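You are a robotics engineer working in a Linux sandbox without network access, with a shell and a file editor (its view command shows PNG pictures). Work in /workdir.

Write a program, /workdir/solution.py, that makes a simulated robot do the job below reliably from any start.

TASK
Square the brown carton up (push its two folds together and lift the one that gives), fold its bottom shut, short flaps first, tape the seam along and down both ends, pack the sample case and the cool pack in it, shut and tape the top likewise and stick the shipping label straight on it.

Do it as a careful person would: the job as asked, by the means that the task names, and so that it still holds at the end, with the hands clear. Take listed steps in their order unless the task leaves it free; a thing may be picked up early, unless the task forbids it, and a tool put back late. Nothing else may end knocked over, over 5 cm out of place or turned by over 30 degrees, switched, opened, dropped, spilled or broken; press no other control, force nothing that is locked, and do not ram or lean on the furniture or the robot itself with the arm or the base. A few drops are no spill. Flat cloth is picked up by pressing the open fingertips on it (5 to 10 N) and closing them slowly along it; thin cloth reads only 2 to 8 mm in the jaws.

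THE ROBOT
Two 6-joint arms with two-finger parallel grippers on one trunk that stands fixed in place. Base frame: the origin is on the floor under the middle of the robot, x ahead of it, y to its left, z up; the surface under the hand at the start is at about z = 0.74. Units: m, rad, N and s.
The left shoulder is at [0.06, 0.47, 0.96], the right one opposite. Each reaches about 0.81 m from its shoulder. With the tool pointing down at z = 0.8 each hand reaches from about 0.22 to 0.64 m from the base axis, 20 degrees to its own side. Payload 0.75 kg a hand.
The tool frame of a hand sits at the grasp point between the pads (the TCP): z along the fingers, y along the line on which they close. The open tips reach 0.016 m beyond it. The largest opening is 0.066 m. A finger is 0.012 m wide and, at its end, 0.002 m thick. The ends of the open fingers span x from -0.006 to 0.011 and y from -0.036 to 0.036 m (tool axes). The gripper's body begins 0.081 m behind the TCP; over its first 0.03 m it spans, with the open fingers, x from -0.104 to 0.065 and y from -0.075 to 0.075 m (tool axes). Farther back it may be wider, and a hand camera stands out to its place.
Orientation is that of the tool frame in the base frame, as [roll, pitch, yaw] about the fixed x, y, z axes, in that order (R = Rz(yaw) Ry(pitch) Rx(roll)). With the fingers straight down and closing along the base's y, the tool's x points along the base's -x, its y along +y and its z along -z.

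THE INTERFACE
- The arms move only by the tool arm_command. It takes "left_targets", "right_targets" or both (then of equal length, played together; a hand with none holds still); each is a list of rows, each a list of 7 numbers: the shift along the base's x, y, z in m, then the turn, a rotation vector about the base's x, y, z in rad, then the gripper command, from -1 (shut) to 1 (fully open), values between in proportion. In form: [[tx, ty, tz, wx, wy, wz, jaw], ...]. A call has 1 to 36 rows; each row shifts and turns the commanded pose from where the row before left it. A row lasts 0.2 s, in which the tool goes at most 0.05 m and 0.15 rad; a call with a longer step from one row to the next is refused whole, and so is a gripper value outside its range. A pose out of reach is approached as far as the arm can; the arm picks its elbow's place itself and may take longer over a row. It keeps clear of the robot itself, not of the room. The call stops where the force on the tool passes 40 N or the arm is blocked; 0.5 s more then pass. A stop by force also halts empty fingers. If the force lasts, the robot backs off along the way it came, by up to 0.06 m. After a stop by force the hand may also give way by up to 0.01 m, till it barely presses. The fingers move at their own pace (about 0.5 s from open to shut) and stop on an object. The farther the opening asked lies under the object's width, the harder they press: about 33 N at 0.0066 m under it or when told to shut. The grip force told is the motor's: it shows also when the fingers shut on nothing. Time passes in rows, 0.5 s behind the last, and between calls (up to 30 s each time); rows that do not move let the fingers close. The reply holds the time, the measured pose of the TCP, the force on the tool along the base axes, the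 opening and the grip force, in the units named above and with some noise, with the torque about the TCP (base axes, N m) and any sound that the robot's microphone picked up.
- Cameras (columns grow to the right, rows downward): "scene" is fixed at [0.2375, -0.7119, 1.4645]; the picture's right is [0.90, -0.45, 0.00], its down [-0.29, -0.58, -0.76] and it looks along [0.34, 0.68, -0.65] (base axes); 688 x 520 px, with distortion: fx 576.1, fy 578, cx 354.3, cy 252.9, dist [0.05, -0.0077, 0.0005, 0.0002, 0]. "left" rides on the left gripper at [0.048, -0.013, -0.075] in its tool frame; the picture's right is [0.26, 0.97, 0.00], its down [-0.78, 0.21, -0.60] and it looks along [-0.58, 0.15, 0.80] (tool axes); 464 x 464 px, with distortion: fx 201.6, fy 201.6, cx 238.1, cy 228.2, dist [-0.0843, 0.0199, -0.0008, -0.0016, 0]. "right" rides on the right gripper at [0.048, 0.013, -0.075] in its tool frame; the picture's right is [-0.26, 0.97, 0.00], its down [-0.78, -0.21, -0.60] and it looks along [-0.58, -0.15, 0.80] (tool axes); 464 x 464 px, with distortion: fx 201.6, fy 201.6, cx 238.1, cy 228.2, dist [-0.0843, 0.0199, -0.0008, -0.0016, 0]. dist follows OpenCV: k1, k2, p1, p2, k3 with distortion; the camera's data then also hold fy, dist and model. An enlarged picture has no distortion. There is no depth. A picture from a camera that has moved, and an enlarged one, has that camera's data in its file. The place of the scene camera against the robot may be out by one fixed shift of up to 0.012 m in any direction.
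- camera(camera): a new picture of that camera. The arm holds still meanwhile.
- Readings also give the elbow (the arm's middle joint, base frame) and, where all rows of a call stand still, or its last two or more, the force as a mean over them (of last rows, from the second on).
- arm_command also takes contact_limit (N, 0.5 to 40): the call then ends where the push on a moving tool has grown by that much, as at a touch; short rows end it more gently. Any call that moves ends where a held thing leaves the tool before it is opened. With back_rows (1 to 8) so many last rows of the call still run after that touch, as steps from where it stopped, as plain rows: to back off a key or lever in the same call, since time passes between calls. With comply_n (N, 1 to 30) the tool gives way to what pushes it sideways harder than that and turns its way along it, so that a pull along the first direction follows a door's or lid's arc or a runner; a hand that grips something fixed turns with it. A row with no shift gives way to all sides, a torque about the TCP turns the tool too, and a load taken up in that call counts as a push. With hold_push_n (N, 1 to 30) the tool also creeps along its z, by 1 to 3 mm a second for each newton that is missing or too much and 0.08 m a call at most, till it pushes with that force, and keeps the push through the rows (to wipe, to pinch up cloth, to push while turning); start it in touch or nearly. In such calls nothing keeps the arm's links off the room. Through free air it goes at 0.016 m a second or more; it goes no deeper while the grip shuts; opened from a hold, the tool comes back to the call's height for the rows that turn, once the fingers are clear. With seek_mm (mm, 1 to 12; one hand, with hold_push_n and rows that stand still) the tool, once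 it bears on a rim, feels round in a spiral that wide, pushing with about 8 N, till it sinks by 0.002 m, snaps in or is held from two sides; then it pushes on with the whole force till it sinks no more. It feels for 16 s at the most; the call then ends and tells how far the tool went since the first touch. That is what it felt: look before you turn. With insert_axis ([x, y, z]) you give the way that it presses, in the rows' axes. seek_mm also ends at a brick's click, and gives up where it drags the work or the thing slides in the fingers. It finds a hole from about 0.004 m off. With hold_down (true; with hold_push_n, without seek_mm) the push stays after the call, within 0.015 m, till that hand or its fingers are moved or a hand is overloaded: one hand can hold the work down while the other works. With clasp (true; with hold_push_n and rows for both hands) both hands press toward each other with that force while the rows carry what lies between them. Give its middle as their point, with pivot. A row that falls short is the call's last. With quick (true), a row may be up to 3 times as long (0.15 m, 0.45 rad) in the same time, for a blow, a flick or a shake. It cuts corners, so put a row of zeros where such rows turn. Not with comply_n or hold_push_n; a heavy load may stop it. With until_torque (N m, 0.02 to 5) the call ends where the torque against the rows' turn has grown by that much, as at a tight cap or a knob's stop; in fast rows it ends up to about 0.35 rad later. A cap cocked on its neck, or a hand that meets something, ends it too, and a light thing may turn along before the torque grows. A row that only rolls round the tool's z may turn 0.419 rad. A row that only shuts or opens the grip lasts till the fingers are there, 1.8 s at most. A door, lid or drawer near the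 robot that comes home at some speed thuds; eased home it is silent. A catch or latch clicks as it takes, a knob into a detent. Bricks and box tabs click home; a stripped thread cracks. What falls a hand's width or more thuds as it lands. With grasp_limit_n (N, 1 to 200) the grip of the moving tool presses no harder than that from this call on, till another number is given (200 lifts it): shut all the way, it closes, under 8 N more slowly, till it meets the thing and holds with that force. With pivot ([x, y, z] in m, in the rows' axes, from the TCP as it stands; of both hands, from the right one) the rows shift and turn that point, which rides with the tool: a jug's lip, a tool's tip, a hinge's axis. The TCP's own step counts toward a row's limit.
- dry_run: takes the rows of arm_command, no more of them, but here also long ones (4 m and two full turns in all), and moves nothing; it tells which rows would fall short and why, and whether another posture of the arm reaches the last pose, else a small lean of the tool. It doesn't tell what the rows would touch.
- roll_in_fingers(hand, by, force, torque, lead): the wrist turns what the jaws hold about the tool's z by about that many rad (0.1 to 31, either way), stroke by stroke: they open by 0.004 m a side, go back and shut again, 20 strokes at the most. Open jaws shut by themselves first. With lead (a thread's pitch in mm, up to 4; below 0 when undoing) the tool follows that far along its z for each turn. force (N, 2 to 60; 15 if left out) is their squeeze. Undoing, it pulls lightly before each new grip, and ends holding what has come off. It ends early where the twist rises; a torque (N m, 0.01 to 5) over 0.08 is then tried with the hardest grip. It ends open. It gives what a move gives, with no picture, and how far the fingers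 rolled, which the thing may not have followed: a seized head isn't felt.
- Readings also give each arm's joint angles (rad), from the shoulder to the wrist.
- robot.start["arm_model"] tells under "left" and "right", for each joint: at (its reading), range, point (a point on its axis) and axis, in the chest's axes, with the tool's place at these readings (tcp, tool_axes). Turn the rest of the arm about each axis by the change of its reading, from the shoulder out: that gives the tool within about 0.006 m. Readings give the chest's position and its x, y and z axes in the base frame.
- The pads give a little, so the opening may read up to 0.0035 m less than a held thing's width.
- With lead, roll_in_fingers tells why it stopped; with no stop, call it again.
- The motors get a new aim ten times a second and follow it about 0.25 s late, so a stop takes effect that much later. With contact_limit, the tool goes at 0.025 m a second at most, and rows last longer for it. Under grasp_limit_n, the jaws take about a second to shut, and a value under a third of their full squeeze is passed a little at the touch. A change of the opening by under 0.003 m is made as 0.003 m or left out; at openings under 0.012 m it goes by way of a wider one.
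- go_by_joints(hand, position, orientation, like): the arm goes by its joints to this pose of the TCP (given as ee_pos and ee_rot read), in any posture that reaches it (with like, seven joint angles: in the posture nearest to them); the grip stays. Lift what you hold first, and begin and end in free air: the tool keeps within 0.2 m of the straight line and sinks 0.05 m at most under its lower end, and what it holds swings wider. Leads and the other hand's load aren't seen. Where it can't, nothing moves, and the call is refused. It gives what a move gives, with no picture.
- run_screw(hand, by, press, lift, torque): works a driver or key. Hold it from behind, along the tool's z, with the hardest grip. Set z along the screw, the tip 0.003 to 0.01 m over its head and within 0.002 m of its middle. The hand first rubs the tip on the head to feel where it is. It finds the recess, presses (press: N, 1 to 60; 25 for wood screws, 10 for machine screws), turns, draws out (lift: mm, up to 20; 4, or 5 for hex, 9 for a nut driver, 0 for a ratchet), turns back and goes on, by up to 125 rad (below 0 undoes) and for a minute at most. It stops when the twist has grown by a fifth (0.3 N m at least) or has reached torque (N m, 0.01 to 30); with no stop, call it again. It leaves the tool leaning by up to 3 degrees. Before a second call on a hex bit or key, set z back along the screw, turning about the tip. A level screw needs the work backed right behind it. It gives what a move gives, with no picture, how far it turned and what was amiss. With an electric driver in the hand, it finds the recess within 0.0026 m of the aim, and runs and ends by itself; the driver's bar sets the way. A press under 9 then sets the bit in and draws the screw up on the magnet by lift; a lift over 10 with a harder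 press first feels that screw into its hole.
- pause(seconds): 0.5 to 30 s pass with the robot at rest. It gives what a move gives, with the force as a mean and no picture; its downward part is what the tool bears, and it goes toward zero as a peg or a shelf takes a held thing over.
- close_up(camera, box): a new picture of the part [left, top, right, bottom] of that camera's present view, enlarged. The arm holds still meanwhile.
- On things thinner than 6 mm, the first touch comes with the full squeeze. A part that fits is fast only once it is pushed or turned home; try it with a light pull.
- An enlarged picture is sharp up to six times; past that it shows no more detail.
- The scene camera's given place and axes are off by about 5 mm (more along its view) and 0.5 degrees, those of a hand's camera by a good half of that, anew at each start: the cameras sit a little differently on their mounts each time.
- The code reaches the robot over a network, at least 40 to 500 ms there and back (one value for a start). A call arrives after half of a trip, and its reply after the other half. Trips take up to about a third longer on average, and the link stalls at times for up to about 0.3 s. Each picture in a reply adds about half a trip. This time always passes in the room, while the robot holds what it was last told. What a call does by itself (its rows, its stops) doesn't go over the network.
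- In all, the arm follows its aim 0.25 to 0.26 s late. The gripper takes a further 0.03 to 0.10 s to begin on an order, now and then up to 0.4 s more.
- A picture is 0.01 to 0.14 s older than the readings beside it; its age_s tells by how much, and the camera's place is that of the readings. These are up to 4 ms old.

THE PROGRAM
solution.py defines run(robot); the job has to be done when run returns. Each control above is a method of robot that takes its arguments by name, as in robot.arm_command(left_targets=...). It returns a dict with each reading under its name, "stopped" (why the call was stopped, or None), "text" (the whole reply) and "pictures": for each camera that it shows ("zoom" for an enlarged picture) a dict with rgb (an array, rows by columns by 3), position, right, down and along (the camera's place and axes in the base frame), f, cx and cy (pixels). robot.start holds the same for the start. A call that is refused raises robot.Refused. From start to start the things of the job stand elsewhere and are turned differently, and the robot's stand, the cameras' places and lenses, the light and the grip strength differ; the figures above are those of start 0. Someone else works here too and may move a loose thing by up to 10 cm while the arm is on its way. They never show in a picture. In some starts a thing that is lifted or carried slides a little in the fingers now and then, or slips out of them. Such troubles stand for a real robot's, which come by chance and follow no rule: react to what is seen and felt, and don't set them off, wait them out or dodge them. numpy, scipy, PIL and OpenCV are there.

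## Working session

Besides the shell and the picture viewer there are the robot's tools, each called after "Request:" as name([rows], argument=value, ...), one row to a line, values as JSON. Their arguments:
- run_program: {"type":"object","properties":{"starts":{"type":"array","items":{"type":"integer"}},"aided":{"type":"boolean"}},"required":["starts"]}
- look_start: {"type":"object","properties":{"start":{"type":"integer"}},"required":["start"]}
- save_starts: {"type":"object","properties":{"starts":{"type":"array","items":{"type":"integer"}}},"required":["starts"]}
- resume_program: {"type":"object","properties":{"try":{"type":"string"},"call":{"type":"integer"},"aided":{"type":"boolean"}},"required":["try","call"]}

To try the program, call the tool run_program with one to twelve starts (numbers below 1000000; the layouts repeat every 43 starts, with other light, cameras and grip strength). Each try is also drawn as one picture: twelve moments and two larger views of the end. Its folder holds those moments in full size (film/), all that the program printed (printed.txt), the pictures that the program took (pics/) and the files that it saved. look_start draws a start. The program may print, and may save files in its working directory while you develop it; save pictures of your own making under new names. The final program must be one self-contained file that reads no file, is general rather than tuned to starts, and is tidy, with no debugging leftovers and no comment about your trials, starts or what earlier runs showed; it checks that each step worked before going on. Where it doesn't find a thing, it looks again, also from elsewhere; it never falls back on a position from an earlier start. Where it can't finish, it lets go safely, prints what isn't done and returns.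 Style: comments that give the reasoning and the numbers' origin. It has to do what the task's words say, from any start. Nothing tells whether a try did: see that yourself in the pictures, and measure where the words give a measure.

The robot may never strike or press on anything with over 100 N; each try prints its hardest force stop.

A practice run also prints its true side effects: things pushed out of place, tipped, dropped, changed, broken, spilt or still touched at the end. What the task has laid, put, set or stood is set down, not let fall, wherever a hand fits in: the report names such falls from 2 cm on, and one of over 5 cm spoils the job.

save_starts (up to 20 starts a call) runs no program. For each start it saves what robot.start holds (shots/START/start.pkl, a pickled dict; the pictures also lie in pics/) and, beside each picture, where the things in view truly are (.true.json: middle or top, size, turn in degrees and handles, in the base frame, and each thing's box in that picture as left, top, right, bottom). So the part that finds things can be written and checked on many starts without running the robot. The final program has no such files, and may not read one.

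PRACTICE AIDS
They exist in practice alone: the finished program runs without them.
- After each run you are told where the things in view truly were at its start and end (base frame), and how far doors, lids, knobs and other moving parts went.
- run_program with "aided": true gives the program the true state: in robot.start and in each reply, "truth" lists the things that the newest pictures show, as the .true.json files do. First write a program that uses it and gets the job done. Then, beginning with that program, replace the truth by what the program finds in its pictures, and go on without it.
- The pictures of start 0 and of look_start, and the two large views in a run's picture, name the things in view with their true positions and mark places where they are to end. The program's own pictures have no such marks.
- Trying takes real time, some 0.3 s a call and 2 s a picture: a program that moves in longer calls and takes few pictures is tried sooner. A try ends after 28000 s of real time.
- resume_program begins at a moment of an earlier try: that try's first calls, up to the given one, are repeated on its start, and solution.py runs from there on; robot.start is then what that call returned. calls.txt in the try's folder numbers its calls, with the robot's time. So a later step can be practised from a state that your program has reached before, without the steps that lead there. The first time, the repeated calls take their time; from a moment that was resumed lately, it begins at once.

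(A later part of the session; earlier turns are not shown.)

Request:
run_program(starts=[3331,3374,3356,3360,3366,3370,3379,3381,3385,3388,3390,3395])

```text
start 3331: the program ran to its end; ended at 1248 s after 806 calls; force stops 0; side effects: none; picture: runs/130_start3331/film.png
truly, at the start (base frame, m): brown carton middle [0.348, -0.099, 0.742], turned -60.0 degrees; sample case middle [0.307, 0.144, 0.771], turned 92.0 degrees; brown carton inside top [0.31, -0.121, 0.816], turned -60.0 degrees; cool pack middle [0.41, 0.148, 0.761], turned 92.0 degrees; shipping label middle [0.591, 0.142, 0.815], turned -92.0 degrees; brown carton left bottom flap middle [0.259, -0.112, 0.748], turned to 0.0 degrees (shut 90.0, open 0.0); brown carton front bottom flap middle [0.272, -0.142, 0.742], turned to 0.0 degrees (shut 90.0, open 0.0); brown carton left wall middle [0.332, -0.071, 0.748], turned to 2.0 degrees (shut 90.0, open 0.0); brown carton back bottom flap middle [0.344, -0.268, 0.751], turned to 0.0 degrees (shut 90.0, open 0.0); brown carton back wall middle [0.42, -0.225, 0.751], turned to 178.0 degrees (shut 90.0, open 0.0); cold goods tray middle [0.358, 0.146, 0.748], turned 92.0 degrees; brown carton left top flap middle [0.405, -0.03, 0.748], turned to 0.0 degrees (shut 90.0, open 0.0); brown carton front top flap middle [0.425, -0.056, 0.742], turned to 0.0 degrees (shut 90.0, open 0.0); brown carton back top flap middle [0.496, -0.182, 0.751], turned to 0.0 degrees (shut 90.0, open 0.0); red tape gun middle [0.408, -0.437, 0.769], turned 7.0 degrees; label feeder middle [0.616, 0.141, 0.777], turned -92.0 degrees
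truly, at the end (base frame, m): brown carton middle [0.382, -0.208, 0.792], turned 176.0 degrees; shipping label middle [0.385, -0.116, 0.845], turned -94.0 degrees; brown carton front top flap middle [0.385, -0.172, 0.843], turned to 90.1 degrees (shut 90.0, open 0.0); brown carton right top flap middle [0.314, -0.128, 0.839], turned to 89.9 degrees (shut 90.0, open 0.0); red tape gun middle [0.4, -0.437, 0.769], turned 8.0 degrees; cold goods tray middle [0.358, 0.146, 0.748], turned 92.0 degrees; brown carton left top flap middle [0.453, -0.14, 0.839], turned to 89.9 degrees (shut 90.0, open 0.0); brown carton back top flap middle [0.383, -0.097, 0.843], turned to 90.2 degrees (shut 90.0, open 0.0); brown carton right wall middle [0.277, -0.127, 0.792], turned to 87.3 degrees (shut 90.0, open 0.0); brown carton back wall middle [0.385, -0.06, 0.792], turned to 92.7 degrees (shut 90.0, open 0.0); brown carton left wall middle [0.49, -0.141, 0.792], turned to 87.3 degrees (shut 90.0, open 0.0); label feeder middle [0.617, 0.141, 0.777], turned -92.0 degrees
truly, parts that move: brown carton left bottom flap turns from 90 (shut) to 0 (open) degrees: 0 at the start, 0 to 151.8 on the way, 89.7 at the end; brown carton front bottom flap turns from 90 (shut) to 0 (open) degrees: 0 at the start, -1.9 to 90.4 on the way, 90 at the end; brown carton left wall turns from 90 (shut) to 0 (open) degrees: 2 at the start, 2 to 135 on the way, 87.3 at the end; brown carton back bottom flap turns from 90 (shut) to 0 (open) degrees: 0 at the start, 0 to 90.4 on the way, 90 at the end; brown carton back wall turns from 90 (shut) to 0 (open) degrees: 178 at the start, 45 to 178 on the way, 92.7 at the end; brown carton left top flap turns from 90 (shut) to 0 (open) degrees: 0 at the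 start, 0 to 145.9 on the way, 89.9 at the end; brown carton front top flap turns from 90 (shut) to 0 (open) degrees: 0 at the start, -68 to 90.4 on the way, 90.1 at the end; brown carton back top flap turns from 90 (shut) to 0 (open) degrees: 0 at the start, -78.1 to 90.3 on the way, 90.2 at the end
The carton is packed, taped and labelled.

start 3374: the program ran to its end; ended at 1330 s after 800 calls; force stops 0; side effects: none; picture: runs/130_start3374/film.png
truly, at the start (base frame, m): brown carton middle [0.348, -0.099, 0.742], turned -60.0 degrees; sample case middle [0.307, 0.144, 0.771], turned 92.0 degrees; brown carton inside top [0.31, -0.121, 0.816], turned -60.0 degrees; cool pack middle [0.41, 0.148, 0.761], turned 92.0 degrees; shipping label middle [0.591, 0.142, 0.815], turned -92.0 degrees; cold goods tray middle [0.358, 0.146, 0.748], turned 92.0 degrees; brown carton left wall middle [0.332, -0.071, 0.748], turned to 2.0 degrees (shut 90.0, open 0.0); brown carton left bottom flap middle [0.259, -0.112, 0.748], turned to 0.0 degrees (shut 90.0, open 0.0); brown carton front bottom flap middle [0.272, -0.142, 0.742], turned to 0.0 degrees (shut 90.0, open 0.0); brown carton left top flap middle [0.405, -0.03, 0.748], turned to 0.0 degrees (shut 90.0, open 0.0); brown carton front top flap middle [0.425, -0.056, 0.742], turned to 0.0 degrees (shut 90.0, open 0.0); brown carton back wall middle [0.42, -0.225, 0.751], turned to 178.0 degrees (shut 90.0, open 0.0); brown carton back bottom flap middle [0.344, -0.268, 0.751], turned to 0.0 degrees (shut 90.0, open 0.0); brown carton back top flap middle [0.496, -0.182, 0.751], turned to 0.0 degrees (shut 90.0, open 0.0); label feeder middle [0.616, 0.141, 0.777], turned -92.0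 degrees; red tape gun middle [0.408, -0.437, 0.769], turned 7.0 degrees
truly, at the end (base frame, m): brown carton middle [0.383, -0.209, 0.792], turned 176.0 degrees; shipping label middle [0.385, -0.111, 0.845], turned -95.0 degrees; brown carton front top flap middle [0.386, -0.172, 0.843], turned to 90.2 degrees (shut 90.0, open 0.0); brown carton right top flap middle [0.316, -0.128, 0.839], turned to 90.0 degrees (shut 90.0, open 0.0); red tape gun middle [0.401, -0.436, 0.769], turned 8.0 degrees; cold goods tray middle [0.358, 0.146, 0.748], turned 92.0 degrees; brown carton left top flap middle [0.455, -0.141, 0.839], turned to 90.0 degrees (shut 90.0, open 0.0); brown carton back top flap middle [0.385, -0.097, 0.843], turned to 90.3 degrees (shut 90.0, open 0.0); brown carton right wall middle [0.279, -0.126, 0.792], turned to 87.3 degrees (shut 90.0, open 0.0); brown carton back wall middle [0.388, -0.06, 0.792], turned to 92.7 degrees (shut 90.0, open 0.0); brown carton left wall middle [0.492, -0.142, 0.792], turned to 87.3 degrees (shut 90.0, open 0.0); label feeder middle [0.617, 0.141, 0.777], turned -92.0 degrees
truly, parts that move: brown carton left wall turns from 90 (shut) to 0 (open) degrees: 2 at the start, 2 to 135 on the way, 87.3 at the end; brown carton left bottom flap turns from 90 (shut) to 0 (open) degrees: 0 at the start, 0 to 154 on the way, 89.7 at the end; brown carton front bottom flap turns from 90 (shut) to 0 (open) degrees: 0 at the start, -2.2 to 90.4 on the way, 90 at the end; brown carton left top flap turns from 90 (shut) to 0 (open) degrees: 0 at the start, 0 to 148.1 on the way, 90 at the end; brown carton front top flap turns from 90 (shut) to 0 (open) degrees: 0 at the start, -70.4 to 90.4 on the way, 90.2 at the end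; brown carton back wall turns from 90 (shut) to 0 (open) degrees: 178 at the start, 45 to 178 on the way, 92.7 at the end; brown carton back bottom flap turns from 90 (shut) to 0 (open) degrees: 0 at the start, 0 to 90.5 on the way, 90 at the end; brown carton back top flap turns from 90 (shut) to 0 (open) degrees: 0 at the start, -72.6 to 90.4 on the way, 90.3 at the end
The carton is packed, taped and labelled.

start 3356: the program ran to its end; ended at 1171 s after 776 calls; force stops 0; side effects: none; picture: runs/130_start3356/film.png
truly, at the start (base frame, m): brown carton middle [0.467, -0.078, 0.742], turned -90.0 degrees; sample case middle [0.459, 0.246, 0.771], turned -10.0 degrees; brown carton inside top [0.422, -0.078, 0.816], turned -90.0 degrees; cool pack middle [0.441, 0.144, 0.761], turned -9.0 degrees; shipping label middle [0.636, 0.14, 0.815], turned -90.0 degrees; brown carton back bottom flap middle [0.379, -0.223, 0.751], turned to 0.0 degrees (shut 90.0, open 0.0); brown carton front bottom flap middle [0.379, -0.078, 0.742], turned to 0.0 degrees (shut 90.0, open 0.0); brown carton left bottom flap middle [0.383, -0.045, 0.748], turned to 0.0 degrees (shut 90.0, open 0.0); brown carton back wall middle [0.467, -0.223, 0.751], turned to 178.0 degrees (shut 90.0, open 0.0); brown carton left wall middle [0.467, -0.045, 0.748], turned to 2.0 degrees (shut 90.0, open 0.0); brown carton back top flap middle [0.555, -0.223, 0.751], turned to 0.0 degrees (shut 90.0, open 0.0); brown carton front top flap middle [0.555, -0.078, 0.742], turned to 0.0 degrees (shut 90.0, open 0.0); brown carton left top flap middle [0.551, -0.045, 0.748], turned to 0.0 degrees (shut 90.0, open 0.0); cold goods tray middle [0.45, 0.195, 0.748],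 turned -10.0 degrees; red tape gun middle [0.507, -0.45, 0.769], turned 0.0 degrees; label feeder middle [0.662, 0.14, 0.777], turned -90.0 degrees
truly, at the end (base frame, m): brown carton middle [0.395, -0.213, 0.792], turned 177.0 degrees; shipping label middle [0.399, -0.116, 0.845], turned -93.0 degrees; brown carton front top flap middle [0.397, -0.176, 0.843], turned to 90.1 degrees (shut 90.0, open 0.0); brown carton right top flap middle [0.327, -0.133, 0.839], turned to 89.9 degrees (shut 90.0, open 0.0); brown carton left top flap middle [0.466, -0.144, 0.839], turned to 89.9 degrees (shut 90.0, open 0.0); brown carton back top flap middle [0.395, -0.101, 0.843], turned to 90.3 degrees (shut 90.0, open 0.0); brown carton right wall middle [0.29, -0.132, 0.792], turned to 87.4 degrees (shut 90.0, open 0.0); cold goods tray middle [0.45, 0.195, 0.748], turned -10.0 degrees; red tape gun middle [0.499, -0.447, 0.769], turned 3.0 degrees; brown carton back wall middle [0.397, -0.064, 0.792], turned to 92.6 degrees (shut 90.0, open 0.0); brown carton left wall middle [0.503, -0.145, 0.792], turned to 87.4 degrees (shut 90.0, open 0.0); label feeder middle [0.662, 0.14, 0.777], turned -90.0 degrees
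truly, parts that move: brown carton back bottom flap turns from 90 (shut) to 0 (open) degrees: 0 at the start, 0 to 90.5 on the way, 90 at the end; brown carton front bottom flap turns from 90 (shut) to 0 (open) degrees: 0 at the start, -2 to 90.5 on the way, 90.1 at the end; brown carton left bottom flap turns from 90 (shut) to 0 (open) degrees: 0 at the start, 0 to 154.1 on the way, 89.7 at the end; brown carton back wall turns from 90 (shut) to 0 (open) degrees: 178 at the start, 45 to 178 on the way, 92.6 at the end; brown carton left wall turns from 90 (shut) to 0 (open) degrees: 2 at the start, 2 to 135 on the way, 87.4 at the end; brown carton back top flap turns from 90 (shut) to 0 (open) degrees: 0 at the start, -71 to 90.4 on the way, 90.3 at the end; brown carton front top flap turns from 90 (shut) to 0 (open) degrees: 0 at the start, -69.5 to 90.4 on the way, 90.1 at the end; brown carton left top flap turns from 90 (shut) to 0 (open) degrees: 0 at the start, 0 to 146.1 on the way, 89.9 at the end
The carton is packed, taped and labelled.

start 3360: the program ran to its end; ended at 1392 s after 866 calls; force stops 0; side effects: none; picture: runs/130_start3360/film.png
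truly, at the start (base frame, m): brown carton middle [0.409, -0.155, 0.742], turned -59.0 degrees; sample case middle [0.456, 0.149, 0.771], turned -179.0 degrees; brown carton inside top [0.371, -0.178, 0.816], turned -59.0 degrees; cool pack middle [0.455, 0.253, 0.761], turned -179.0 degrees; shipping label middle [0.606, 0.077, 0.815], turned -88.0 degrees; brown carton left bottom flap middle [0.32, -0.171, 0.748], turned to 0.0 degrees (shut 90.0, open 0.0); brown carton left wall middle [0.392, -0.127, 0.748], turned to 2.0 degrees (shut 90.0, open 0.0); brown carton front bottom flap middle [0.334, -0.2, 0.742], turned to 0.0 degrees (shut 90.0, open 0.0); brown carton left top flap middle [0.463, -0.084, 0.748], turned to 0.0 degrees (shut 90.0, open 0.0); brown carton front top flap middle [0.483, -0.109, 0.742], turned to 0.0 degrees (shut 90.0, open 0.0); cold goods tray middle [0.456, 0.201, 0.748], turned -179.0 degrees; brown carton back bottom flap middle [0.409, -0.324, 0.751], turned to 0.0 degrees (shut 90.0, open 0.0); brown carton back wall middle [0.484, -0.279, 0.751], turned to 178.0 degrees (shut 90.0, open 0.0); brown carton back top flap middle [0.559, -0.233, 0.751], turned to 0.0 degrees (shut 90.0, open 0.0); label feeder middle [0.632, 0.078, 0.777], turned -88.0 degrees
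truly, at the end (base frame, m): brown carton middle [0.381, -0.208, 0.792], turned 178.0 degrees; shipping label middle [0.383, -0.113, 0.845], turned -92.0 degrees; brown carton front top flap middle [0.383, -0.171, 0.843], turned to 90.1 degrees (shut 90.0, open 0.0); brown carton right top flap middle [0.312, -0.13, 0.839], turned to 89.9 degrees (shut 90.0, open 0.0); brown carton left top flap middle [0.452, -0.138, 0.839], turned to 89.9 degrees (shut 90.0, open 0.0); brown carton back top flap middle [0.381, -0.096, 0.843], turned to 90.2 degrees (shut 90.0, open 0.0); brown carton right wall middle [0.275, -0.129, 0.792], turned to 87.9 degrees (shut 90.0, open 0.0); cold goods tray middle [0.456, 0.201, 0.748], turned -179.0 degrees; brown carton back wall middle [0.382, -0.059, 0.792], turned to 92.1 degrees (shut 90.0, open 0.0); brown carton left wall middle [0.489, -0.138, 0.792], turned to 87.9 degrees (shut 90.0, open 0.0); red tape gun middle [0.487, -0.516, 0.769], turned -22.0 degrees; label feeder middle [0.632, 0.078, 0.777], turned -88.0 degrees
truly, parts that move: brown carton left bottom flap turns from 90 (shut) to 0 (open) degrees: 0 at the start, 0 to 152.7 on the way, 89.7 at the end; brown carton left wall turns from 90 (shut) to 0 (open) degrees: 2 at the start, 2 to 135 on the way, 87.9 at the end; brown carton front bottom flap turns from 90 (shut) to 0 (open) degrees: 0 at the start, -2 to 90.4 on the way, 90 at the end; brown carton left top flap turns from 90 (shut) to 0 (open) degrees: 0 at the start, 0 to 148.3 on the way, 89.9 at the end; brown carton front top flap turns from 90 (shut) to 0 (open) degrees: 0 at the start, -71.3 to 90.4 on the way, 90.1 at the end; brown carton back bottom flap turns from 90 (shut) to 0 (open)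 degrees: 0 at the start, 0 to 90.5 on the way, 90 at the end; brown carton back wall turns from 90 (shut) to 0 (open) degrees: 178 at the start, 45 to 178 on the way, 92.1 at the end; brown carton back top flap turns from 90 (shut) to 0 (open) degrees: 0 at the start, -80.3 to 90.4 on the way, 90.2 at the end
The carton is packed, taped and labelled.

start 3366: the program ran to its end; ended at 1457 s after 832 calls; force stops 0; side effects: none; picture: runs/130_start3366/film.png
truly, at the start (base frame, m): brown carton middle [0.469, -0.102, 0.742], turned -93.0 degrees; sample case middle [0.445, 0.135, 0.771], turned -88.0 degrees; brown carton inside top [0.424, -0.1, 0.816], turned -93.0 degrees; cool pack middle [0.341, 0.131, 0.761], turned -88.0 degrees; shipping label middle [0.61, 0.096, 0.815], turned -113.0 degrees; brown carton front bottom flap middle [0.381, -0.097, 0.742], turned to 0.0 degrees (shut 90.0, open 0.0); brown carton left bottom flap middle [0.387, -0.065, 0.748], turned to 0.0 degrees (shut 90.0, open 0.0); brown carton back bottom flap middle [0.373, -0.242, 0.751], turned to 0.0 degrees (shut 90.0, open 0.0); cold goods tray middle [0.393, 0.133, 0.748], turned -88.0 degrees; brown carton left wall middle [0.47, -0.07, 0.748], turned to 2.0 degrees (shut 90.0, open 0.0); brown carton back wall middle [0.46, -0.247, 0.751], turned to 178.0 degrees (shut 90.0, open 0.0); brown carton left top flap middle [0.554, -0.075, 0.748], turned to 0.0 degrees (shut 90.0, open 0.0); brown carton front top flap middle [0.556, -0.108, 0.742], turned to 0.0 degrees (shut 90.0, open 0.0); brown carton back top flap middle [0.547, -0.252, 0.751], turned to 0.0 degrees (shut 90.0, open 0.0); label feeder middle [0.634, 0.086, 0.777],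 turned -113.0 degrees
truly, at the end (base frame, m): brown carton middle [0.382, -0.213, 0.792], turned 175.0 degrees; shipping label middle [0.386, -0.119, 0.845], turned -95.0 degrees; brown carton front top flap middle [0.385, -0.177, 0.843], turned to 90.1 degrees (shut 90.0, open 0.0); brown carton right top flap middle [0.315, -0.132, 0.839], turned to 89.9 degrees (shut 90.0, open 0.0); cold goods tray middle [0.393, 0.133, 0.748], turned -88.0 degrees; brown carton left top flap middle [0.455, -0.146, 0.839], turned to 89.9 degrees (shut 90.0, open 0.0); brown carton back top flap middle [0.385, -0.102, 0.843], turned to 90.2 degrees (shut 90.0, open 0.0); brown carton right wall middle [0.278, -0.131, 0.792], turned to 87.3 degrees (shut 90.0, open 0.0); brown carton back wall middle [0.388, -0.065, 0.792], turned to 92.7 degrees (shut 90.0, open 0.0); red tape gun middle [0.448, -0.536, 0.769], turned -11.0 degrees; brown carton left wall middle [0.491, -0.148, 0.792], turned to 87.3 degrees (shut 90.0, open 0.0); label feeder middle [0.634, 0.086, 0.777], turned -113.0 degrees
truly, parts that move: brown carton front bottom flap turns from 90 (shut) to 0 (open) degrees: 0 at the start, -2.1 to 90.4 on the way, 90 at the end; brown carton left bottom flap turns from 90 (shut) to 0 (open) degrees: 0 at the start, 0 to 150 on the way, 89.7 at the end; brown carton back bottom flap turns from 90 (shut) to 0 (open) degrees: 0 at the start, 0 to 90.4 on the way, 90 at the end; brown carton left wall turns from 90 (shut) to 0 (open) degrees: 2 at the start, 2 to 135 on the way, 87.3 at the end; brown carton back wall turns from 90 (shut) to 0 (open) degrees: 178 at the start, 45 to 178 on the way, 92.7 at the end; brown carton left top flap turns from 90 (shut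) to 0 (open) degrees: 0 at the start, 0 to 147.2 on the way, 89.9 at the end; brown carton front top flap turns from 90 (shut) to 0 (open) degrees: 0 at the start, -66.2 to 90.4 on the way, 90.1 at the end; brown carton back top flap turns from 90 (shut) to 0 (open) degrees: 0 at the start, -71.1 to 90.3 on the way, 90.2 at the end
Could not tape the bottom: stopped in row 19 (right hand): the held thing left the tool; the commanded pose is now the measured one.
The carton is packed, taped and labelled.

start 3370: the program ran to its end; ended at 1404 s after 797 calls; force stops 0; side effects: none; picture: runs/130_start3370/film.png
truly, at the start (base frame, m): brown carton middle [0.394, -0.148, 0.742], turned -77.0 degrees; sample case middle [0.386, 0.194, 0.771], turned 13.0 degrees; brown carton inside top [0.35, -0.158, 0.816], turned -77.0 degrees; cool pack middle [0.41, 0.093, 0.761], turned 13.0 degrees; shipping label middle [0.586, 0.138, 0.815], turned -119.0 degrees; brown carton front bottom flap middle [0.309, -0.167, 0.742], turned to 0.0 degrees (shut 90.0, open 0.0); brown carton left bottom flap middle [0.305, -0.135, 0.748], turned to 0.0 degrees (shut 90.0, open 0.0); brown carton left wall middle [0.387, -0.116, 0.748], turned to 2.0 degrees (shut 90.0, open 0.0); brown carton back bottom flap middle [0.34, -0.309, 0.751], turned to 0.0 degrees (shut 90.0, open 0.0); brown carton back wall middle [0.426, -0.29, 0.751], turned to 178.0 degrees (shut 90.0, open 0.0); brown carton left top flap middle [0.468, -0.098, 0.748], turned to 0.0 degrees (shut 90.0, open 0.0); brown carton front top flap middle [0.479, -0.129, 0.742], turned to 0.0 degrees (shut 90.0, open 0.0); brown carton back top flap middle [0.511, -0.27, 0.751], turned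 to 0.0 degrees (shut 90.0, open 0.0); cold goods tray middle [0.398, 0.144, 0.748], turned 13.0 degrees; red tape gun middle [0.465, -0.5, 0.769], turned 1.0 degrees; label feeder middle [0.608, 0.125, 0.777], turned -119.0 degrees
truly, at the end (base frame, m): brown carton middle [0.383, -0.214, 0.792], turned 175.0 degrees; shipping label middle [0.386, -0.12, 0.845], turned -92.0 degrees; brown carton front top flap middle [0.386, -0.177, 0.843], turned to 90.1 degrees (shut 90.0, open 0.0); brown carton right top flap middle [0.316, -0.132, 0.839], turned to 89.9 degrees (shut 90.0, open 0.0); cold goods tray middle [0.398, 0.144, 0.748], turned 13.0 degrees; brown carton left top flap middle [0.455, -0.147, 0.839], turned to 90.0 degrees (shut 90.0, open 0.0); brown carton back top flap middle [0.385, -0.102, 0.843], turned to 90.3 degrees (shut 90.0, open 0.0); brown carton right wall middle [0.279, -0.131, 0.792], turned to 87.3 degrees (shut 90.0, open 0.0); red tape gun middle [0.456, -0.495, 0.769], turned 4.0 degrees; brown carton back wall middle [0.388, -0.065, 0.792], turned to 92.7 degrees (shut 90.0, open 0.0); brown carton left wall middle [0.492, -0.148, 0.792], turned to 87.3 degrees (shut 90.0, open 0.0); label feeder middle [0.594, 0.135, 0.777], turned -114.0 degrees
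truly, parts that move: brown carton front bottom flap turns from 90 (shut) to 0 (open) degrees: 0 at the start, -2.1 to 90.4 on the way, 90 at the end; brown carton left bottom flap turns from 90 (shut) to 0 (open) degrees: 0 at the start, 0 to 153.7 on the way, 89.7 at the end; brown carton left wall turns from 90 (shut) to 0 (open) degrees: 2 at the start, 2 to 133.9 on the way, 87.3 at the end; brown carton back bottom flap turns from 90 (shut) to 0 (open) degrees: 0 at the start, 0 to 90.4 on the way, 90.1 at the end; brown carton back wall turns from 90 (shut) to 0 (open) degrees: 178 at the start, 46.1 to 178 on the way, 92.7 at the end; brown carton left top flap turns from 90 (shut) to 0 (open) degrees: 0 at the start, 0 to 148.7 on the way, 90 at the end; brown carton front top flap turns from 90 (shut) to 0 (open) degrees: 0 at the start, -67.1 to 90.4 on the way, 90.1 at the end; brown carton back top flap turns from 90 (shut) to 0 (open) degrees: 0 at the start, -76.6 to 90.4 on the way, 90.3 at the end
The carton is packed, taped and labelled.

start 3379: the program ran to its end; ended at 1210 s after 823 calls; force stops 0; side effects: none; picture: runs/130_start3379/film.png
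truly, at the start (base frame, m): brown carton middle [0.367, -0.078, 0.742], turned -90.0 degrees; sample case middle [0.38, 0.214, 0.771], turned -172.0 degrees; brown carton inside top [0.322, -0.078, 0.816], turned -90.0 degrees; cool pack middle [0.366, 0.316, 0.761], turned -172.0 degrees; shipping label middle [0.536, 0.14, 0.815], turned -90.0 degrees; brown carton left wall middle [0.367, -0.045, 0.748], turned to 2.0 degrees (shut 90.0, open 0.0); brown carton left bottom flap middle [0.283, -0.045, 0.748], turned to 0.0 degrees (shut 90.0, open 0.0); brown carton front bottom flap middle [0.279, -0.078, 0.742], turned to 0.0 degrees (shut 90.0, open 0.0); brown carton left top flap middle [0.451, -0.045, 0.748], turned to 0.0 degrees (shut 90.0, open 0.0); brown carton front top flap middle [0.455, -0.078, 0.742], turned to 0.0 degrees (shut 90.0, open 0.0); brown carton back wall middle [0.367, -0.223, 0.751], turned to 178.0 degrees (shut 90.0, open 0.0); cold goods tray middle [0.373, 0.265, 0.748], turned -172.0 degrees; brown carton back bottom flap middle [0.279, -0.223, 0.751], turned to 0.0 degrees (shut 90.0, open 0.0); brown carton back top flap middle [0.455, -0.223, 0.751], turned to 0.0 degrees (shut 90.0, open 0.0); label feeder middle [0.562, 0.14, 0.777], turned -90.0 degrees; red tape gun middle [0.407, -0.45, 0.769], turned 0.0 degrees
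truly, at the end (base frame, m): brown carton middle [0.381, -0.21, 0.792], turned 176.0 degrees; shipping label middle [0.386, -0.112, 0.845], turned -95.0 degrees; brown carton front top flap middle [0.384, -0.173, 0.843], turned to 90.1 degrees (shut 90.0, open 0.0); brown carton right top flap middle [0.314, -0.129, 0.839], turned to 89.9 degrees (shut 90.0, open 0.0); red tape gun middle [0.404, -0.45, 0.769], turned 0.0 degrees; brown carton left top flap middle [0.453, -0.143, 0.839], turned to 89.9 degrees (shut 90.0, open 0.0); cold goods tray middle [0.373, 0.265, 0.748], turned -172.0 degrees; brown carton back top flap middle [0.383, -0.098, 0.843], turned to 90.2 degrees (shut 90.0, open 0.0); brown carton right wall middle [0.277, -0.128, 0.792], turned to 87.3 degrees (shut 90.0, open 0.0); brown carton back wall middle [0.386, -0.062, 0.792], turned to 92.7 degrees (shut 90.0, open 0.0); brown carton left wall middle [0.49, -0.144, 0.792], turned to 87.3 degrees (shut 90.0, open 0.0); label feeder middle [0.562, 0.14, 0.777], turned -90.0 degrees
truly, parts that move: brown carton left wall turns from 90 (shut) to 0 (open) degrees: 2 at the start, 2 to 133.2 on the way, 87.3 at the end; brown carton left bottom flap turns from 90 (shut) to 0 (open) degrees: 0 at the start, 0 to 151.5 on the way, 89.7 at the end; brown carton front bottom flap turns from 90 (shut) to 0 (open) degrees: 0 at the start, -1.9 to 90.4 on the way, 90 at the end; brown carton left top flap turns from 90 (shut) to 0 (open) degrees: 0 at the start, 0 to 147.9 on the way, 89.9 at the end; brown carton front top flap turns from 90 (shut) to 0 (open) degrees: 0 at the start, -68.3 to 90.4 on the way, 90.1 at the end; brown carton back wall turns from 90 (shut) to 0 (open) degrees: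 178 at the start, 46.8 to 178 on the way, 92.7 at the end; brown carton back bottom flap turns from 90 (shut) to 0 (open) degrees: 0 at the start, 0 to 90.4 on the way, 90 at the end; brown carton back top flap turns from 90 (shut) to 0 (open) degrees: 0 at the start, -77.6 to 90.4 on the way, 90.2 at the end
The carton is packed, taped and labelled.

start 3381: the program ran to its end; ended at 1172 s after 801 calls; force stops 0; side effects: none; picture: runs/130_start3381/film.png
truly, at the start (base frame, m): brown carton middle [0.367, -0.028, 0.742], turned -90.0 degrees; sample case middle [0.363, 0.244, 0.771], turned 169.0 degrees; brown carton inside top [0.322, -0.028, 0.816], turned -90.0 degrees; cool pack middle [0.383, 0.346, 0.761], turned 169.0 degrees; shipping label middle [0.536, 0.19, 0.815], turned -90.0 degrees; cold goods tray middle [0.373, 0.295, 0.748], turned 169.0 degrees; brown carton left bottom flap middle [0.283, 0.005, 0.748], turned to 0.0 degrees (shut 90.0, open 0.0); brown carton front bottom flap middle [0.279, -0.028, 0.742], turned to 0.0 degrees (shut 90.0, open 0.0); brown carton back bottom flap middle [0.279, -0.173, 0.751], turned to 0.0 degrees (shut 90.0, open 0.0); brown carton left wall middle [0.367, 0.005, 0.748], turned to 2.0 degrees (shut 90.0, open 0.0); label feeder middle [0.562, 0.19, 0.777], turned -90.0 degrees; brown carton back wall middle [0.367, -0.173, 0.751], turned to 178.0 degrees (shut 90.0, open 0.0); brown carton left top flap middle [0.451, 0.005, 0.748], turned to 0.0 degrees (shut 90.0, open 0.0); brown carton front top flap middle [0.455, -0.028, 0.742], turned to 0.0 degrees (shut 90.0, open 0.0); brown carton back top flap middle [0.455, -0.173, 0.751], turned to 0.0 degrees (shut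 90.0, open 0.0); teal scrub top middle [0.734, 0.479, 0.781], its own corners (two of the hem, then the upper outer ends) [[0.62, 0.486, 0.742], [0.751, 0.504, 0.741], [0.634, 0.378, 0.746], [0.663, 0.549, 0.741]], the middle of its top edge [0.867, 0.452, 0.743], 13% lying open
truly, at the end (base frame, m): brown carton middle [0.382, -0.204, 0.792], turned 176.0 degrees; shipping label middle [0.388, -0.106, 0.845], turned -97.0 degrees; brown carton front top flap middle [0.384, -0.167, 0.843], turned to 90.2 degrees (shut 90.0, open 0.0); red tape gun middle [0.398, -0.395, 0.769], turned 2.0 degrees; brown carton right top flap middle [0.315, -0.123, 0.839], turned to 89.9 degrees (shut 90.0, open 0.0); brown carton left top flap middle [0.454, -0.137, 0.839], turned to 89.9 degrees (shut 90.0, open 0.0); cold goods tray middle [0.373, 0.295, 0.748], turned 169.0 degrees; brown carton back top flap middle [0.384, -0.092, 0.843], turned to 90.2 degrees (shut 90.0, open 0.0); brown carton right wall middle [0.278, -0.121, 0.792], turned to 87.4 degrees (shut 90.0, open 0.0); brown carton back wall middle [0.387, -0.056, 0.792], turned to 92.6 degrees (shut 90.0, open 0.0); label feeder middle [0.562, 0.19, 0.777], turned -90.0 degrees; brown carton left wall middle [0.491, -0.138, 0.792], turned to 87.4 degrees (shut 90.0, open 0.0)
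truly, parts that move: brown carton left bottom flap turns from 90 (shut) to 0 (open) degrees: 0 at the start, 0 to 154.9 on the way, 89.7 at the end; brown carton front bottom flap turns from 90 (shut) to 0 (open) degrees: 0 at the start, -2.1 to 90.3 on the way, 90 at the end; brown carton back bottom flap turns from 90 (shut) to 0 (open) degrees: 0 at the start, 0 to 90.4 on the way, 90 at the end; brown carton left wall turns from 90 (shut) to 0 (open) degrees: 2 at the start, 2 to 135 on the way, 87.4 at the end; brown carton back wall turns from 90 (shut) to 0 (open) degrees: 178 at the start, 45 to 178 on the way, 92.6 at the end; brown carton left top flap turns from 90 (shut) to 0 (open) degrees: 0 at the start, 0 to 145.8 on the way, 89.9 at the end; brown carton front top flap turns from 90 (shut) to 0 (open) degrees: 0 at the start, -71 to 90.4 on the way, 90.2 at the end; brown carton back top flap turns from 90 (shut) to 0 (open) degrees: 0 at the start, -73.7 to 90.4 on the way, 90.2 at the end
The carton is packed, taped and labelled.

start 3385: the program ran to its end; ended at 1159 s after 839 calls; force stops 0; side effects: none; picture: runs/130_start3385/film.png
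truly, at the start (base frame, m): brown carton middle [0.408, -0.106, 0.742], turned -86.0 degrees; sample case middle [0.532, 0.171, 0.771], turned -80.0 degrees; brown carton inside top [0.364, -0.109, 0.816], turned -86.0 degrees; cool pack middle [0.429, 0.152, 0.761], turned -80.0 degrees; shipping label middle [0.676, 0.161, 0.815], turned -85.0 degrees; brown carton left bottom flap middle [0.323, -0.079, 0.748], turned to 0.0 degrees (shut 90.0, open 0.0); brown carton front bottom flap middle [0.321, -0.112, 0.742], turned to 0.0 degrees (shut 90.0, open 0.0); brown carton left wall middle [0.406, -0.073, 0.748], turned to 2.0 degrees (shut 90.0, open 0.0); brown carton back bottom flap middle [0.331, -0.256, 0.751], turned to 0.0 degrees (shut 90.0, open 0.0); brown carton back wall middle [0.419, -0.25, 0.751], turned to 178.0 degrees (shut 90.0, open 0.0); brown carton left top flap middle [0.49, -0.067, 0.748], turned to 0.0 degrees (shut 90.0, open 0.0); brown carton front top flap middle [0.496, -0.099, 0.742], turned to 0.0 degrees (shut 90.0, open 0.0); cold goods tray middle [0.481, 0.162, 0.748], turned -80.0 degrees; brown carton back top flap middle [0.506, -0.244, 0.751], turned to 0.0 degrees (shut 90.0, open 0.0)
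truly, at the end (base frame, m): brown carton middle [0.391, -0.207, 0.792], turned 176.0 degrees; shipping label middle [0.394, -0.112, 0.845], turned -94.0 degrees; brown carton front top flap middle [0.393, -0.17, 0.843], turned to 90.2 degrees (shut 90.0, open 0.0); brown carton right top flap middle [0.322, -0.127, 0.839], turned to 89.9 degrees (shut 90.0, open 0.0); brown carton left top flap middle [0.462, -0.139, 0.839], turned to 89.9 degrees (shut 90.0, open 0.0); brown carton right wall middle [0.286, -0.126, 0.792], turned to 87.4 degrees (shut 90.0, open 0.0); brown carton back top flap middle [0.391, -0.096, 0.843], turned to 90.2 degrees (shut 90.0, open 0.0); cold goods tray middle [0.481, 0.162, 0.748], turned -80.0 degrees; brown carton back wall middle [0.394, -0.059, 0.792], turned to 92.6 degrees (shut 90.0, open 0.0); red tape gun middle [0.485, -0.454, 0.769], turned -17.0 degrees; brown carton left wall middle [0.499, -0.139, 0.792], turned to 87.4 degrees (shut 90.0, open 0.0)
truly, parts that move: brown carton left bottom flap turns from 90 (shut) to 0 (open) degrees: 0 at the start, 0 to 152.5 on the way, 89.7 at the end; brown carton front bottom flap turns from 90 (shut) to 0 (open) degrees: 0 at the start, -2 to 90.4 on the way, 90 at the end; brown carton left wall turns from 90 (shut) to 0 (open) degrees: 2 at the start, 2 to 134.8 on the way, 87.4 at the end; brown carton back bottom flap turns from 90 (shut) to 0 (open) degrees: 0 at the start, 0 to 90.4 on the way, 90 at the end; brown carton back wall turns from 90 (shut) to 0 (open) degrees: 178 at the start, 45.2 to 178 on the way, 92.6 at the end; brown carton left top flap turns from 90 (shut) to 0 (open) degrees: 0 at the start, 0 to 146.5 on the way, 89.9 at the end; brown carton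 front top flap turns from 90 (shut) to 0 (open) degrees: 0 at the start, -65.6 to 90.4 on the way, 90.2 at the end; brown carton back top flap turns from 90 (shut) to 0 (open) degrees: 0 at the start, -78.8 to 90.4 on the way, 90.2 at the end
The carton is packed, taped and labelled.

start 3388: the program ran to its end; ended at 1096 s after 764 calls; force stops 0; side effects: none; picture: runs/130_start3388/film.png
truly, at the start (base frame, m): sample case middle [0.384, 0.079, 0.771], turned -176.0 degrees; brown carton inside top [0.414, -0.143, 0.816], turned -82.0 degrees; cool pack middle [0.377, 0.183, 0.761], turned -176.0 degrees; shipping label middle [0.599, 0.085, 0.815], turned -84.0 degrees; brown carton back bottom flap middle [0.391, -0.292, 0.751], turned to 0.0 degrees (shut 90.0, open 0.0); brown carton back wall middle [0.478, -0.281, 0.751], turned to 178.0 degrees (shut 90.0, open 0.0); brown carton front bottom flap middle [0.372, -0.148, 0.742], turned to 0.0 degrees (shut 90.0, open 0.0); brown carton left bottom flap middle [0.371, -0.115, 0.748], turned to 0.0 degrees (shut 90.0, open 0.0); brown carton left wall middle [0.454, -0.105, 0.748], turned to 2.0 degrees (shut 90.0, open 0.0); brown carton back top flap middle [0.564, -0.269, 0.751], turned to 0.0 degrees (shut 90.0, open 0.0); brown carton front top flap middle [0.545, -0.125, 0.742], turned to 0.0 degrees (shut 90.0, open 0.0); brown carton left top flap middle [0.537, -0.094, 0.748], turned to 0.0 degrees (shut 90.0, open 0.0); cold goods tray middle [0.381, 0.131, 0.748], turned -176.0 degrees; red tape gun middle [0.468, -0.503, 0.769], turned -23.0 degrees; carton leaflet middle [0.809, -0.286, 0.873], turned -81.0 degrees; label feeder middle [0.625, 0.087,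 0.777], turned -84.0 degrees
truly, at the end (base frame, m): brown carton middle [0.383, -0.214, 0.792], turned 176.0 degrees; shipping label middle [0.388, -0.118, 0.845], turned -94.0 degrees; brown carton front top flap middle [0.386, -0.177, 0.843], turned to 90.1 degrees (shut 90.0, open 0.0); brown carton right top flap middle [0.316, -0.133, 0.839], turned to 89.9 degrees (shut 90.0, open 0.0); cold goods tray middle [0.381, 0.131, 0.748], turned -176.0 degrees; brown carton left top flap middle [0.455, -0.146, 0.839], turned to 89.9 degrees (shut 90.0, open 0.0); brown carton back top flap middle [0.385, -0.102, 0.843], turned to 90.2 degrees (shut 90.0, open 0.0); brown carton right wall middle [0.279, -0.132, 0.792], turned to 87.3 degrees (shut 90.0, open 0.0); red tape gun middle [0.461, -0.488, 0.769], turned -14.0 degrees; brown carton back wall middle [0.388, -0.065, 0.792], turned to 92.7 degrees (shut 90.0, open 0.0); brown carton left wall middle [0.492, -0.147, 0.792], turned to 87.3 degrees (shut 90.0, open 0.0); label feeder middle [0.625, 0.087, 0.777], turned -84.0 degrees
truly, parts that move: brown carton back bottom flap turns from 90 (shut) to 0 (open) degrees: 0 at the start, 0 to 90.4 on the way, 90 at the end; brown carton back wall turns from 90 (shut) to 0 (open) degrees: 178 at the start, 45.4 to 178 on the way, 92.7 at the end; brown carton front bottom flap turns from 90 (shut) to 0 (open) degrees: 0 at the start, -1.9 to 90.4 on the way, 90 at the end; brown carton left bottom flap turns from 90 (shut) to 0 (open) degrees: 0 at the start, 0 to 155.4 on the way, 89.7 at the end; brown carton left wall turns from 90 (shut) to 0 (open) degrees: 2 at the start, 2 to 134.6 on the way, 87.3 at the end; brown carton back top flap turns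 from 90 (shut) to 0 (open) degrees: 0 at the start, -77.9 to 90.3 on the way, 90.2 at the end; brown carton front top flap turns from 90 (shut) to 0 (open) degrees: 0 at the start, -69.8 to 90.4 on the way, 90.1 at the end; brown carton left top flap turns from 90 (shut) to 0 (open) degrees: 0 at the start, 0 to 143.7 on the way, 89.9 at the end
The carton is packed, taped and labelled.

start 3390: the program ran to its end; ended at 761 s after 496 calls; force stops 0; side effects: none; picture: runs/130_start3390/film.png
truly, at the start (base frame, m): brown carton middle [0.375, -0.158, 0.742], turned -83.0 degrees; sample case middle [0.438, 0.145, 0.771], turned -83.0 degrees; brown carton inside top [0.33, -0.163, 0.816], turned -83.0 degrees; cool pack middle [0.335, 0.134, 0.761], turned -83.0 degrees; shipping label middle [0.585, 0.145, 0.815], turned -94.0 degrees; cold goods tray middle [0.387, 0.14, 0.748], turned -83.0 degrees; brown carton left wall middle [0.371, -0.125, 0.748], turned to 2.0 degrees (shut 90.0, open 0.0); brown carton left bottom flap middle [0.288, -0.135, 0.748], turned to 0.0 degrees (shut 90.0, open 0.0); brown carton front bottom flap middle [0.288, -0.168, 0.742], turned to 0.0 degrees (shut 90.0, open 0.0); brown carton left top flap middle [0.454, -0.116, 0.748], turned to 0.0 degrees (shut 90.0, open 0.0); label feeder middle [0.611, 0.143, 0.777], turned -94.0 degrees; brown carton front top flap middle [0.462, -0.147, 0.742], turned to 0.0 degrees (shut 90.0, open 0.0); brown carton back bottom flap middle [0.304, -0.312, 0.751], turned to 0.0 degrees (shut 90.0, open 0.0); brown carton back wall middle [0.391, -0.301, 0.751], turned to 178.0 degrees (shut 90.0, open 0.0); brown carton back top flap middle [0.478,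 -0.291, 0.751], turned to 0.0 degrees (shut 90.0, open 0.0)
truly, at the end (base frame, m): brown carton middle [0.472, -0.22, 0.792], turned 178.0 degrees; sample case middle [0.438, 0.145, 0.771], turned -83.0 degrees; brown carton inside top [0.475, -0.146, 0.748], turned 178.0 degrees; cool pack middle [0.321, -0.17, 0.757], turned -90.0 degrees; shipping label middle [0.585, 0.145, 0.815], turned -94.0 degrees; brown carton front top flap middle [0.471, -0.242, 0.873], turned to -36.3 degrees (shut 90.0, open 0.0); brown carton right top flap middle [0.365, -0.143, 0.876], turned to -0.2 degrees (shut 90.0, open 0.0); cold goods tray middle [0.387, 0.14, 0.748], turned -83.0 degrees; brown carton back top flap middle [0.473, -0.046, 0.869], turned to -44.3 degrees (shut 90.0, open 0.0); brown carton right wall middle [0.365, -0.142, 0.792], turned to 88.0 degrees (shut 90.0, open 0.0); red tape gun middle [0.448, -0.515, 0.769], turned 5.0 degrees; brown carton right bottom flap middle [0.402, -0.143, 0.746], turned to 89.9 degrees (shut 90.0, open 0.0); brown carton left top flap middle [0.579, -0.149, 0.876], turned to 0.3 degrees (shut 90.0, open 0.0); brown carton front bottom flap middle [0.473, -0.183, 0.742], turned to 90.2 degrees (shut 90.0, open 0.0); brown carton back wall middle [0.472, -0.072, 0.792], turned to 92.0 degrees (shut 90.0, open 0.0); label feeder middle [0.611, 0.143, 0.777], turned -94.0 degrees
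truly, parts that move: brown carton left wall turns from 90 (shut) to 0 (open) degrees: 2 at the start, 2 to 135 on the way, 88 at the end; brown carton left bottom flap turns from 90 (shut) to 0 (open) degrees: 0 at the start, 0 to 153.1 on the way, 90 at the end; brown carton front bottom flap turns from 90 (shut) to 0 (open) degrees: 0 at the start, -2.1 to 90.5 on the way, 90.2 at the end; brown carton left top flap turns from 90 (shut) to 0 (open) degrees: 0 at the start, 0 to 0.3 on the way, 0.3 at the end; brown carton front top flap turns from 90 (shut) to 0 (open) degrees: 0 at the start, -65.4 to 2.4 on the way, -36.3 at the end; brown carton back bottom flap turns from 90 (shut) to 0 (open) degrees: 0 at the start, 0 to 90.5 on the way, 90.1 at the end; brown carton back wall turns from 90 (shut) to 0 (open) degrees: 178 at the start, 45 to 178 on the way, 92 at the end; brown carton back top flap turns from 90 (shut) to 0 (open) degrees: 0 at the start, -77.7 to 4.1 on the way, -44.3 at the end
Could not pack the cool pack: the cool pack has been moved.
Could not pack the cool pack: the right hand has no room to get at the cool pack.
Could not pack the cool pack: the right hand has no room to get at the cool pack.
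Could not pack the cool pack: the right hand has no room to get at the cool pack.
Could not pack the cool pack: the right hand has no room to get at the cool pack.
Not done: pack the cool pack; pack the sample case; fold the top shut; tape the top; put the tape gun back; see that the top's tape goes down both ends; stick the label on; take the hands away.

start 3395: the program ran to its end; ended at 1317 s after 758 calls; force stops 0; side effects: none; picture: runs/130_start3395/film.png
truly, at the start (base frame, m): brown carton middle [0.367, -0.128, 0.742], turned -90.0 degrees; sample case middle [0.414, 0.12, 0.771], turned -90.0 degrees; brown carton inside top [0.322, -0.128, 0.816], turned -90.0 degrees; cool pack middle [0.31, 0.12, 0.761], turned -90.0 degrees; shipping label middle [0.536, 0.09, 0.815], turned -90.0 degrees; cold goods tray middle [0.362, 0.12, 0.748], turned -90.0 degrees; brown carton back wall middle [0.367, -0.273, 0.751], turned to 178.0 degrees (shut 90.0, open 0.0); brown carton back bottom flap middle [0.28, -0.273, 0.751], turned to 0.0 degrees (shut 90.0, open 0.0); brown carton back top flap middle [0.455, -0.273, 0.751], turned to 0.0 degrees (shut 90.0, open 0.0); brown carton left wall middle [0.367, -0.095, 0.748], turned to 2.0 degrees (shut 90.0, open 0.0); label feeder middle [0.562, 0.09, 0.777], turned -90.0 degrees; brown carton front bottom flap middle [0.279, -0.128, 0.742], turned to 0.0 degrees (shut 90.0, open 0.0); brown carton left bottom flap middle [0.283, -0.095, 0.748], turned to 0.0 degrees (shut 90.0, open 0.0); brown carton front top flap middle [0.455, -0.128, 0.742], turned to 0.0 degrees (shut 90.0, open 0.0); brown carton left top flap middle [0.451, -0.095, 0.748], turned to 0.0 degrees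 (shut 90.0, open 0.0); red tape gun middle [0.407, -0.5, 0.769], turned 0.0 degrees
truly, at the end (base frame, m): brown carton middle [0.379, -0.202, 0.792], turned 177.0 degrees; shipping label middle [0.38, -0.106, 0.845], turned -94.0 degrees; brown carton front top flap middle [0.381, -0.165, 0.843], turned to 90.1 degrees (shut 90.0, open 0.0); brown carton right top flap middle [0.311, -0.123, 0.839], turned to 89.9 degrees (shut 90.0, open 0.0); cold goods tray middle [0.362, 0.12, 0.748], turned -90.0 degrees; red tape gun middle [0.394, -0.496, 0.769], turned 2.0 degrees; brown carton left top flap middle [0.45, -0.133, 0.839], turned to 90.0 degrees (shut 90.0, open 0.0); brown carton back top flap middle [0.38, -0.09, 0.843], turned to 90.2 degrees (shut 90.0, open 0.0); brown carton right wall middle [0.274, -0.122, 0.792], turned to 88.0 degrees (shut 90.0, open 0.0); brown carton back wall middle [0.382, -0.054, 0.792], turned to 92.0 degrees (shut 90.0, open 0.0); brown carton left wall middle [0.487, -0.133, 0.792], turned to 88.0 degrees (shut 90.0, open 0.0); label feeder middle [0.562, 0.09, 0.777], turned -90.0 degrees
truly, parts that move: brown carton back wall turns from 90 (shut) to 0 (open) degrees: 178 at the start, 45 to 178 on the way, 92 at the end; brown carton back bottom flap turns from 90 (shut) to 0 (open) degrees: 0 at the start, 0 to 90.4 on the way, 90 at the end; brown carton back top flap turns from 90 (shut) to 0 (open) degrees: 0 at the start, -74.9 to 90.4 on the way, 90.2 at the end; brown carton left wall turns from 90 (shut) to 0 (open) degrees: 2 at the start, 2 to 135 on the way, 88 at the end; brown carton front bottom flap turns from 90 (shut) to 0 (open) degrees: 0 at the start, -2.1 to 90.5 on the way, 90 at the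 end; brown carton left bottom flap turns from 90 (shut) to 0 (open) degrees: 0 at the start, 0 to 152.4 on the way, 89.7 at the end; brown carton front top flap turns from 90 (shut) to 0 (open) degrees: 0 at the start, -66.2 to 90.5 on the way, 90.1 at the end; brown carton left top flap turns from 90 (shut) to 0 (open) degrees: 0 at the start, 0 to 148.6 on the way, 90 at the end
The carton is packed, taped and labelled.
```

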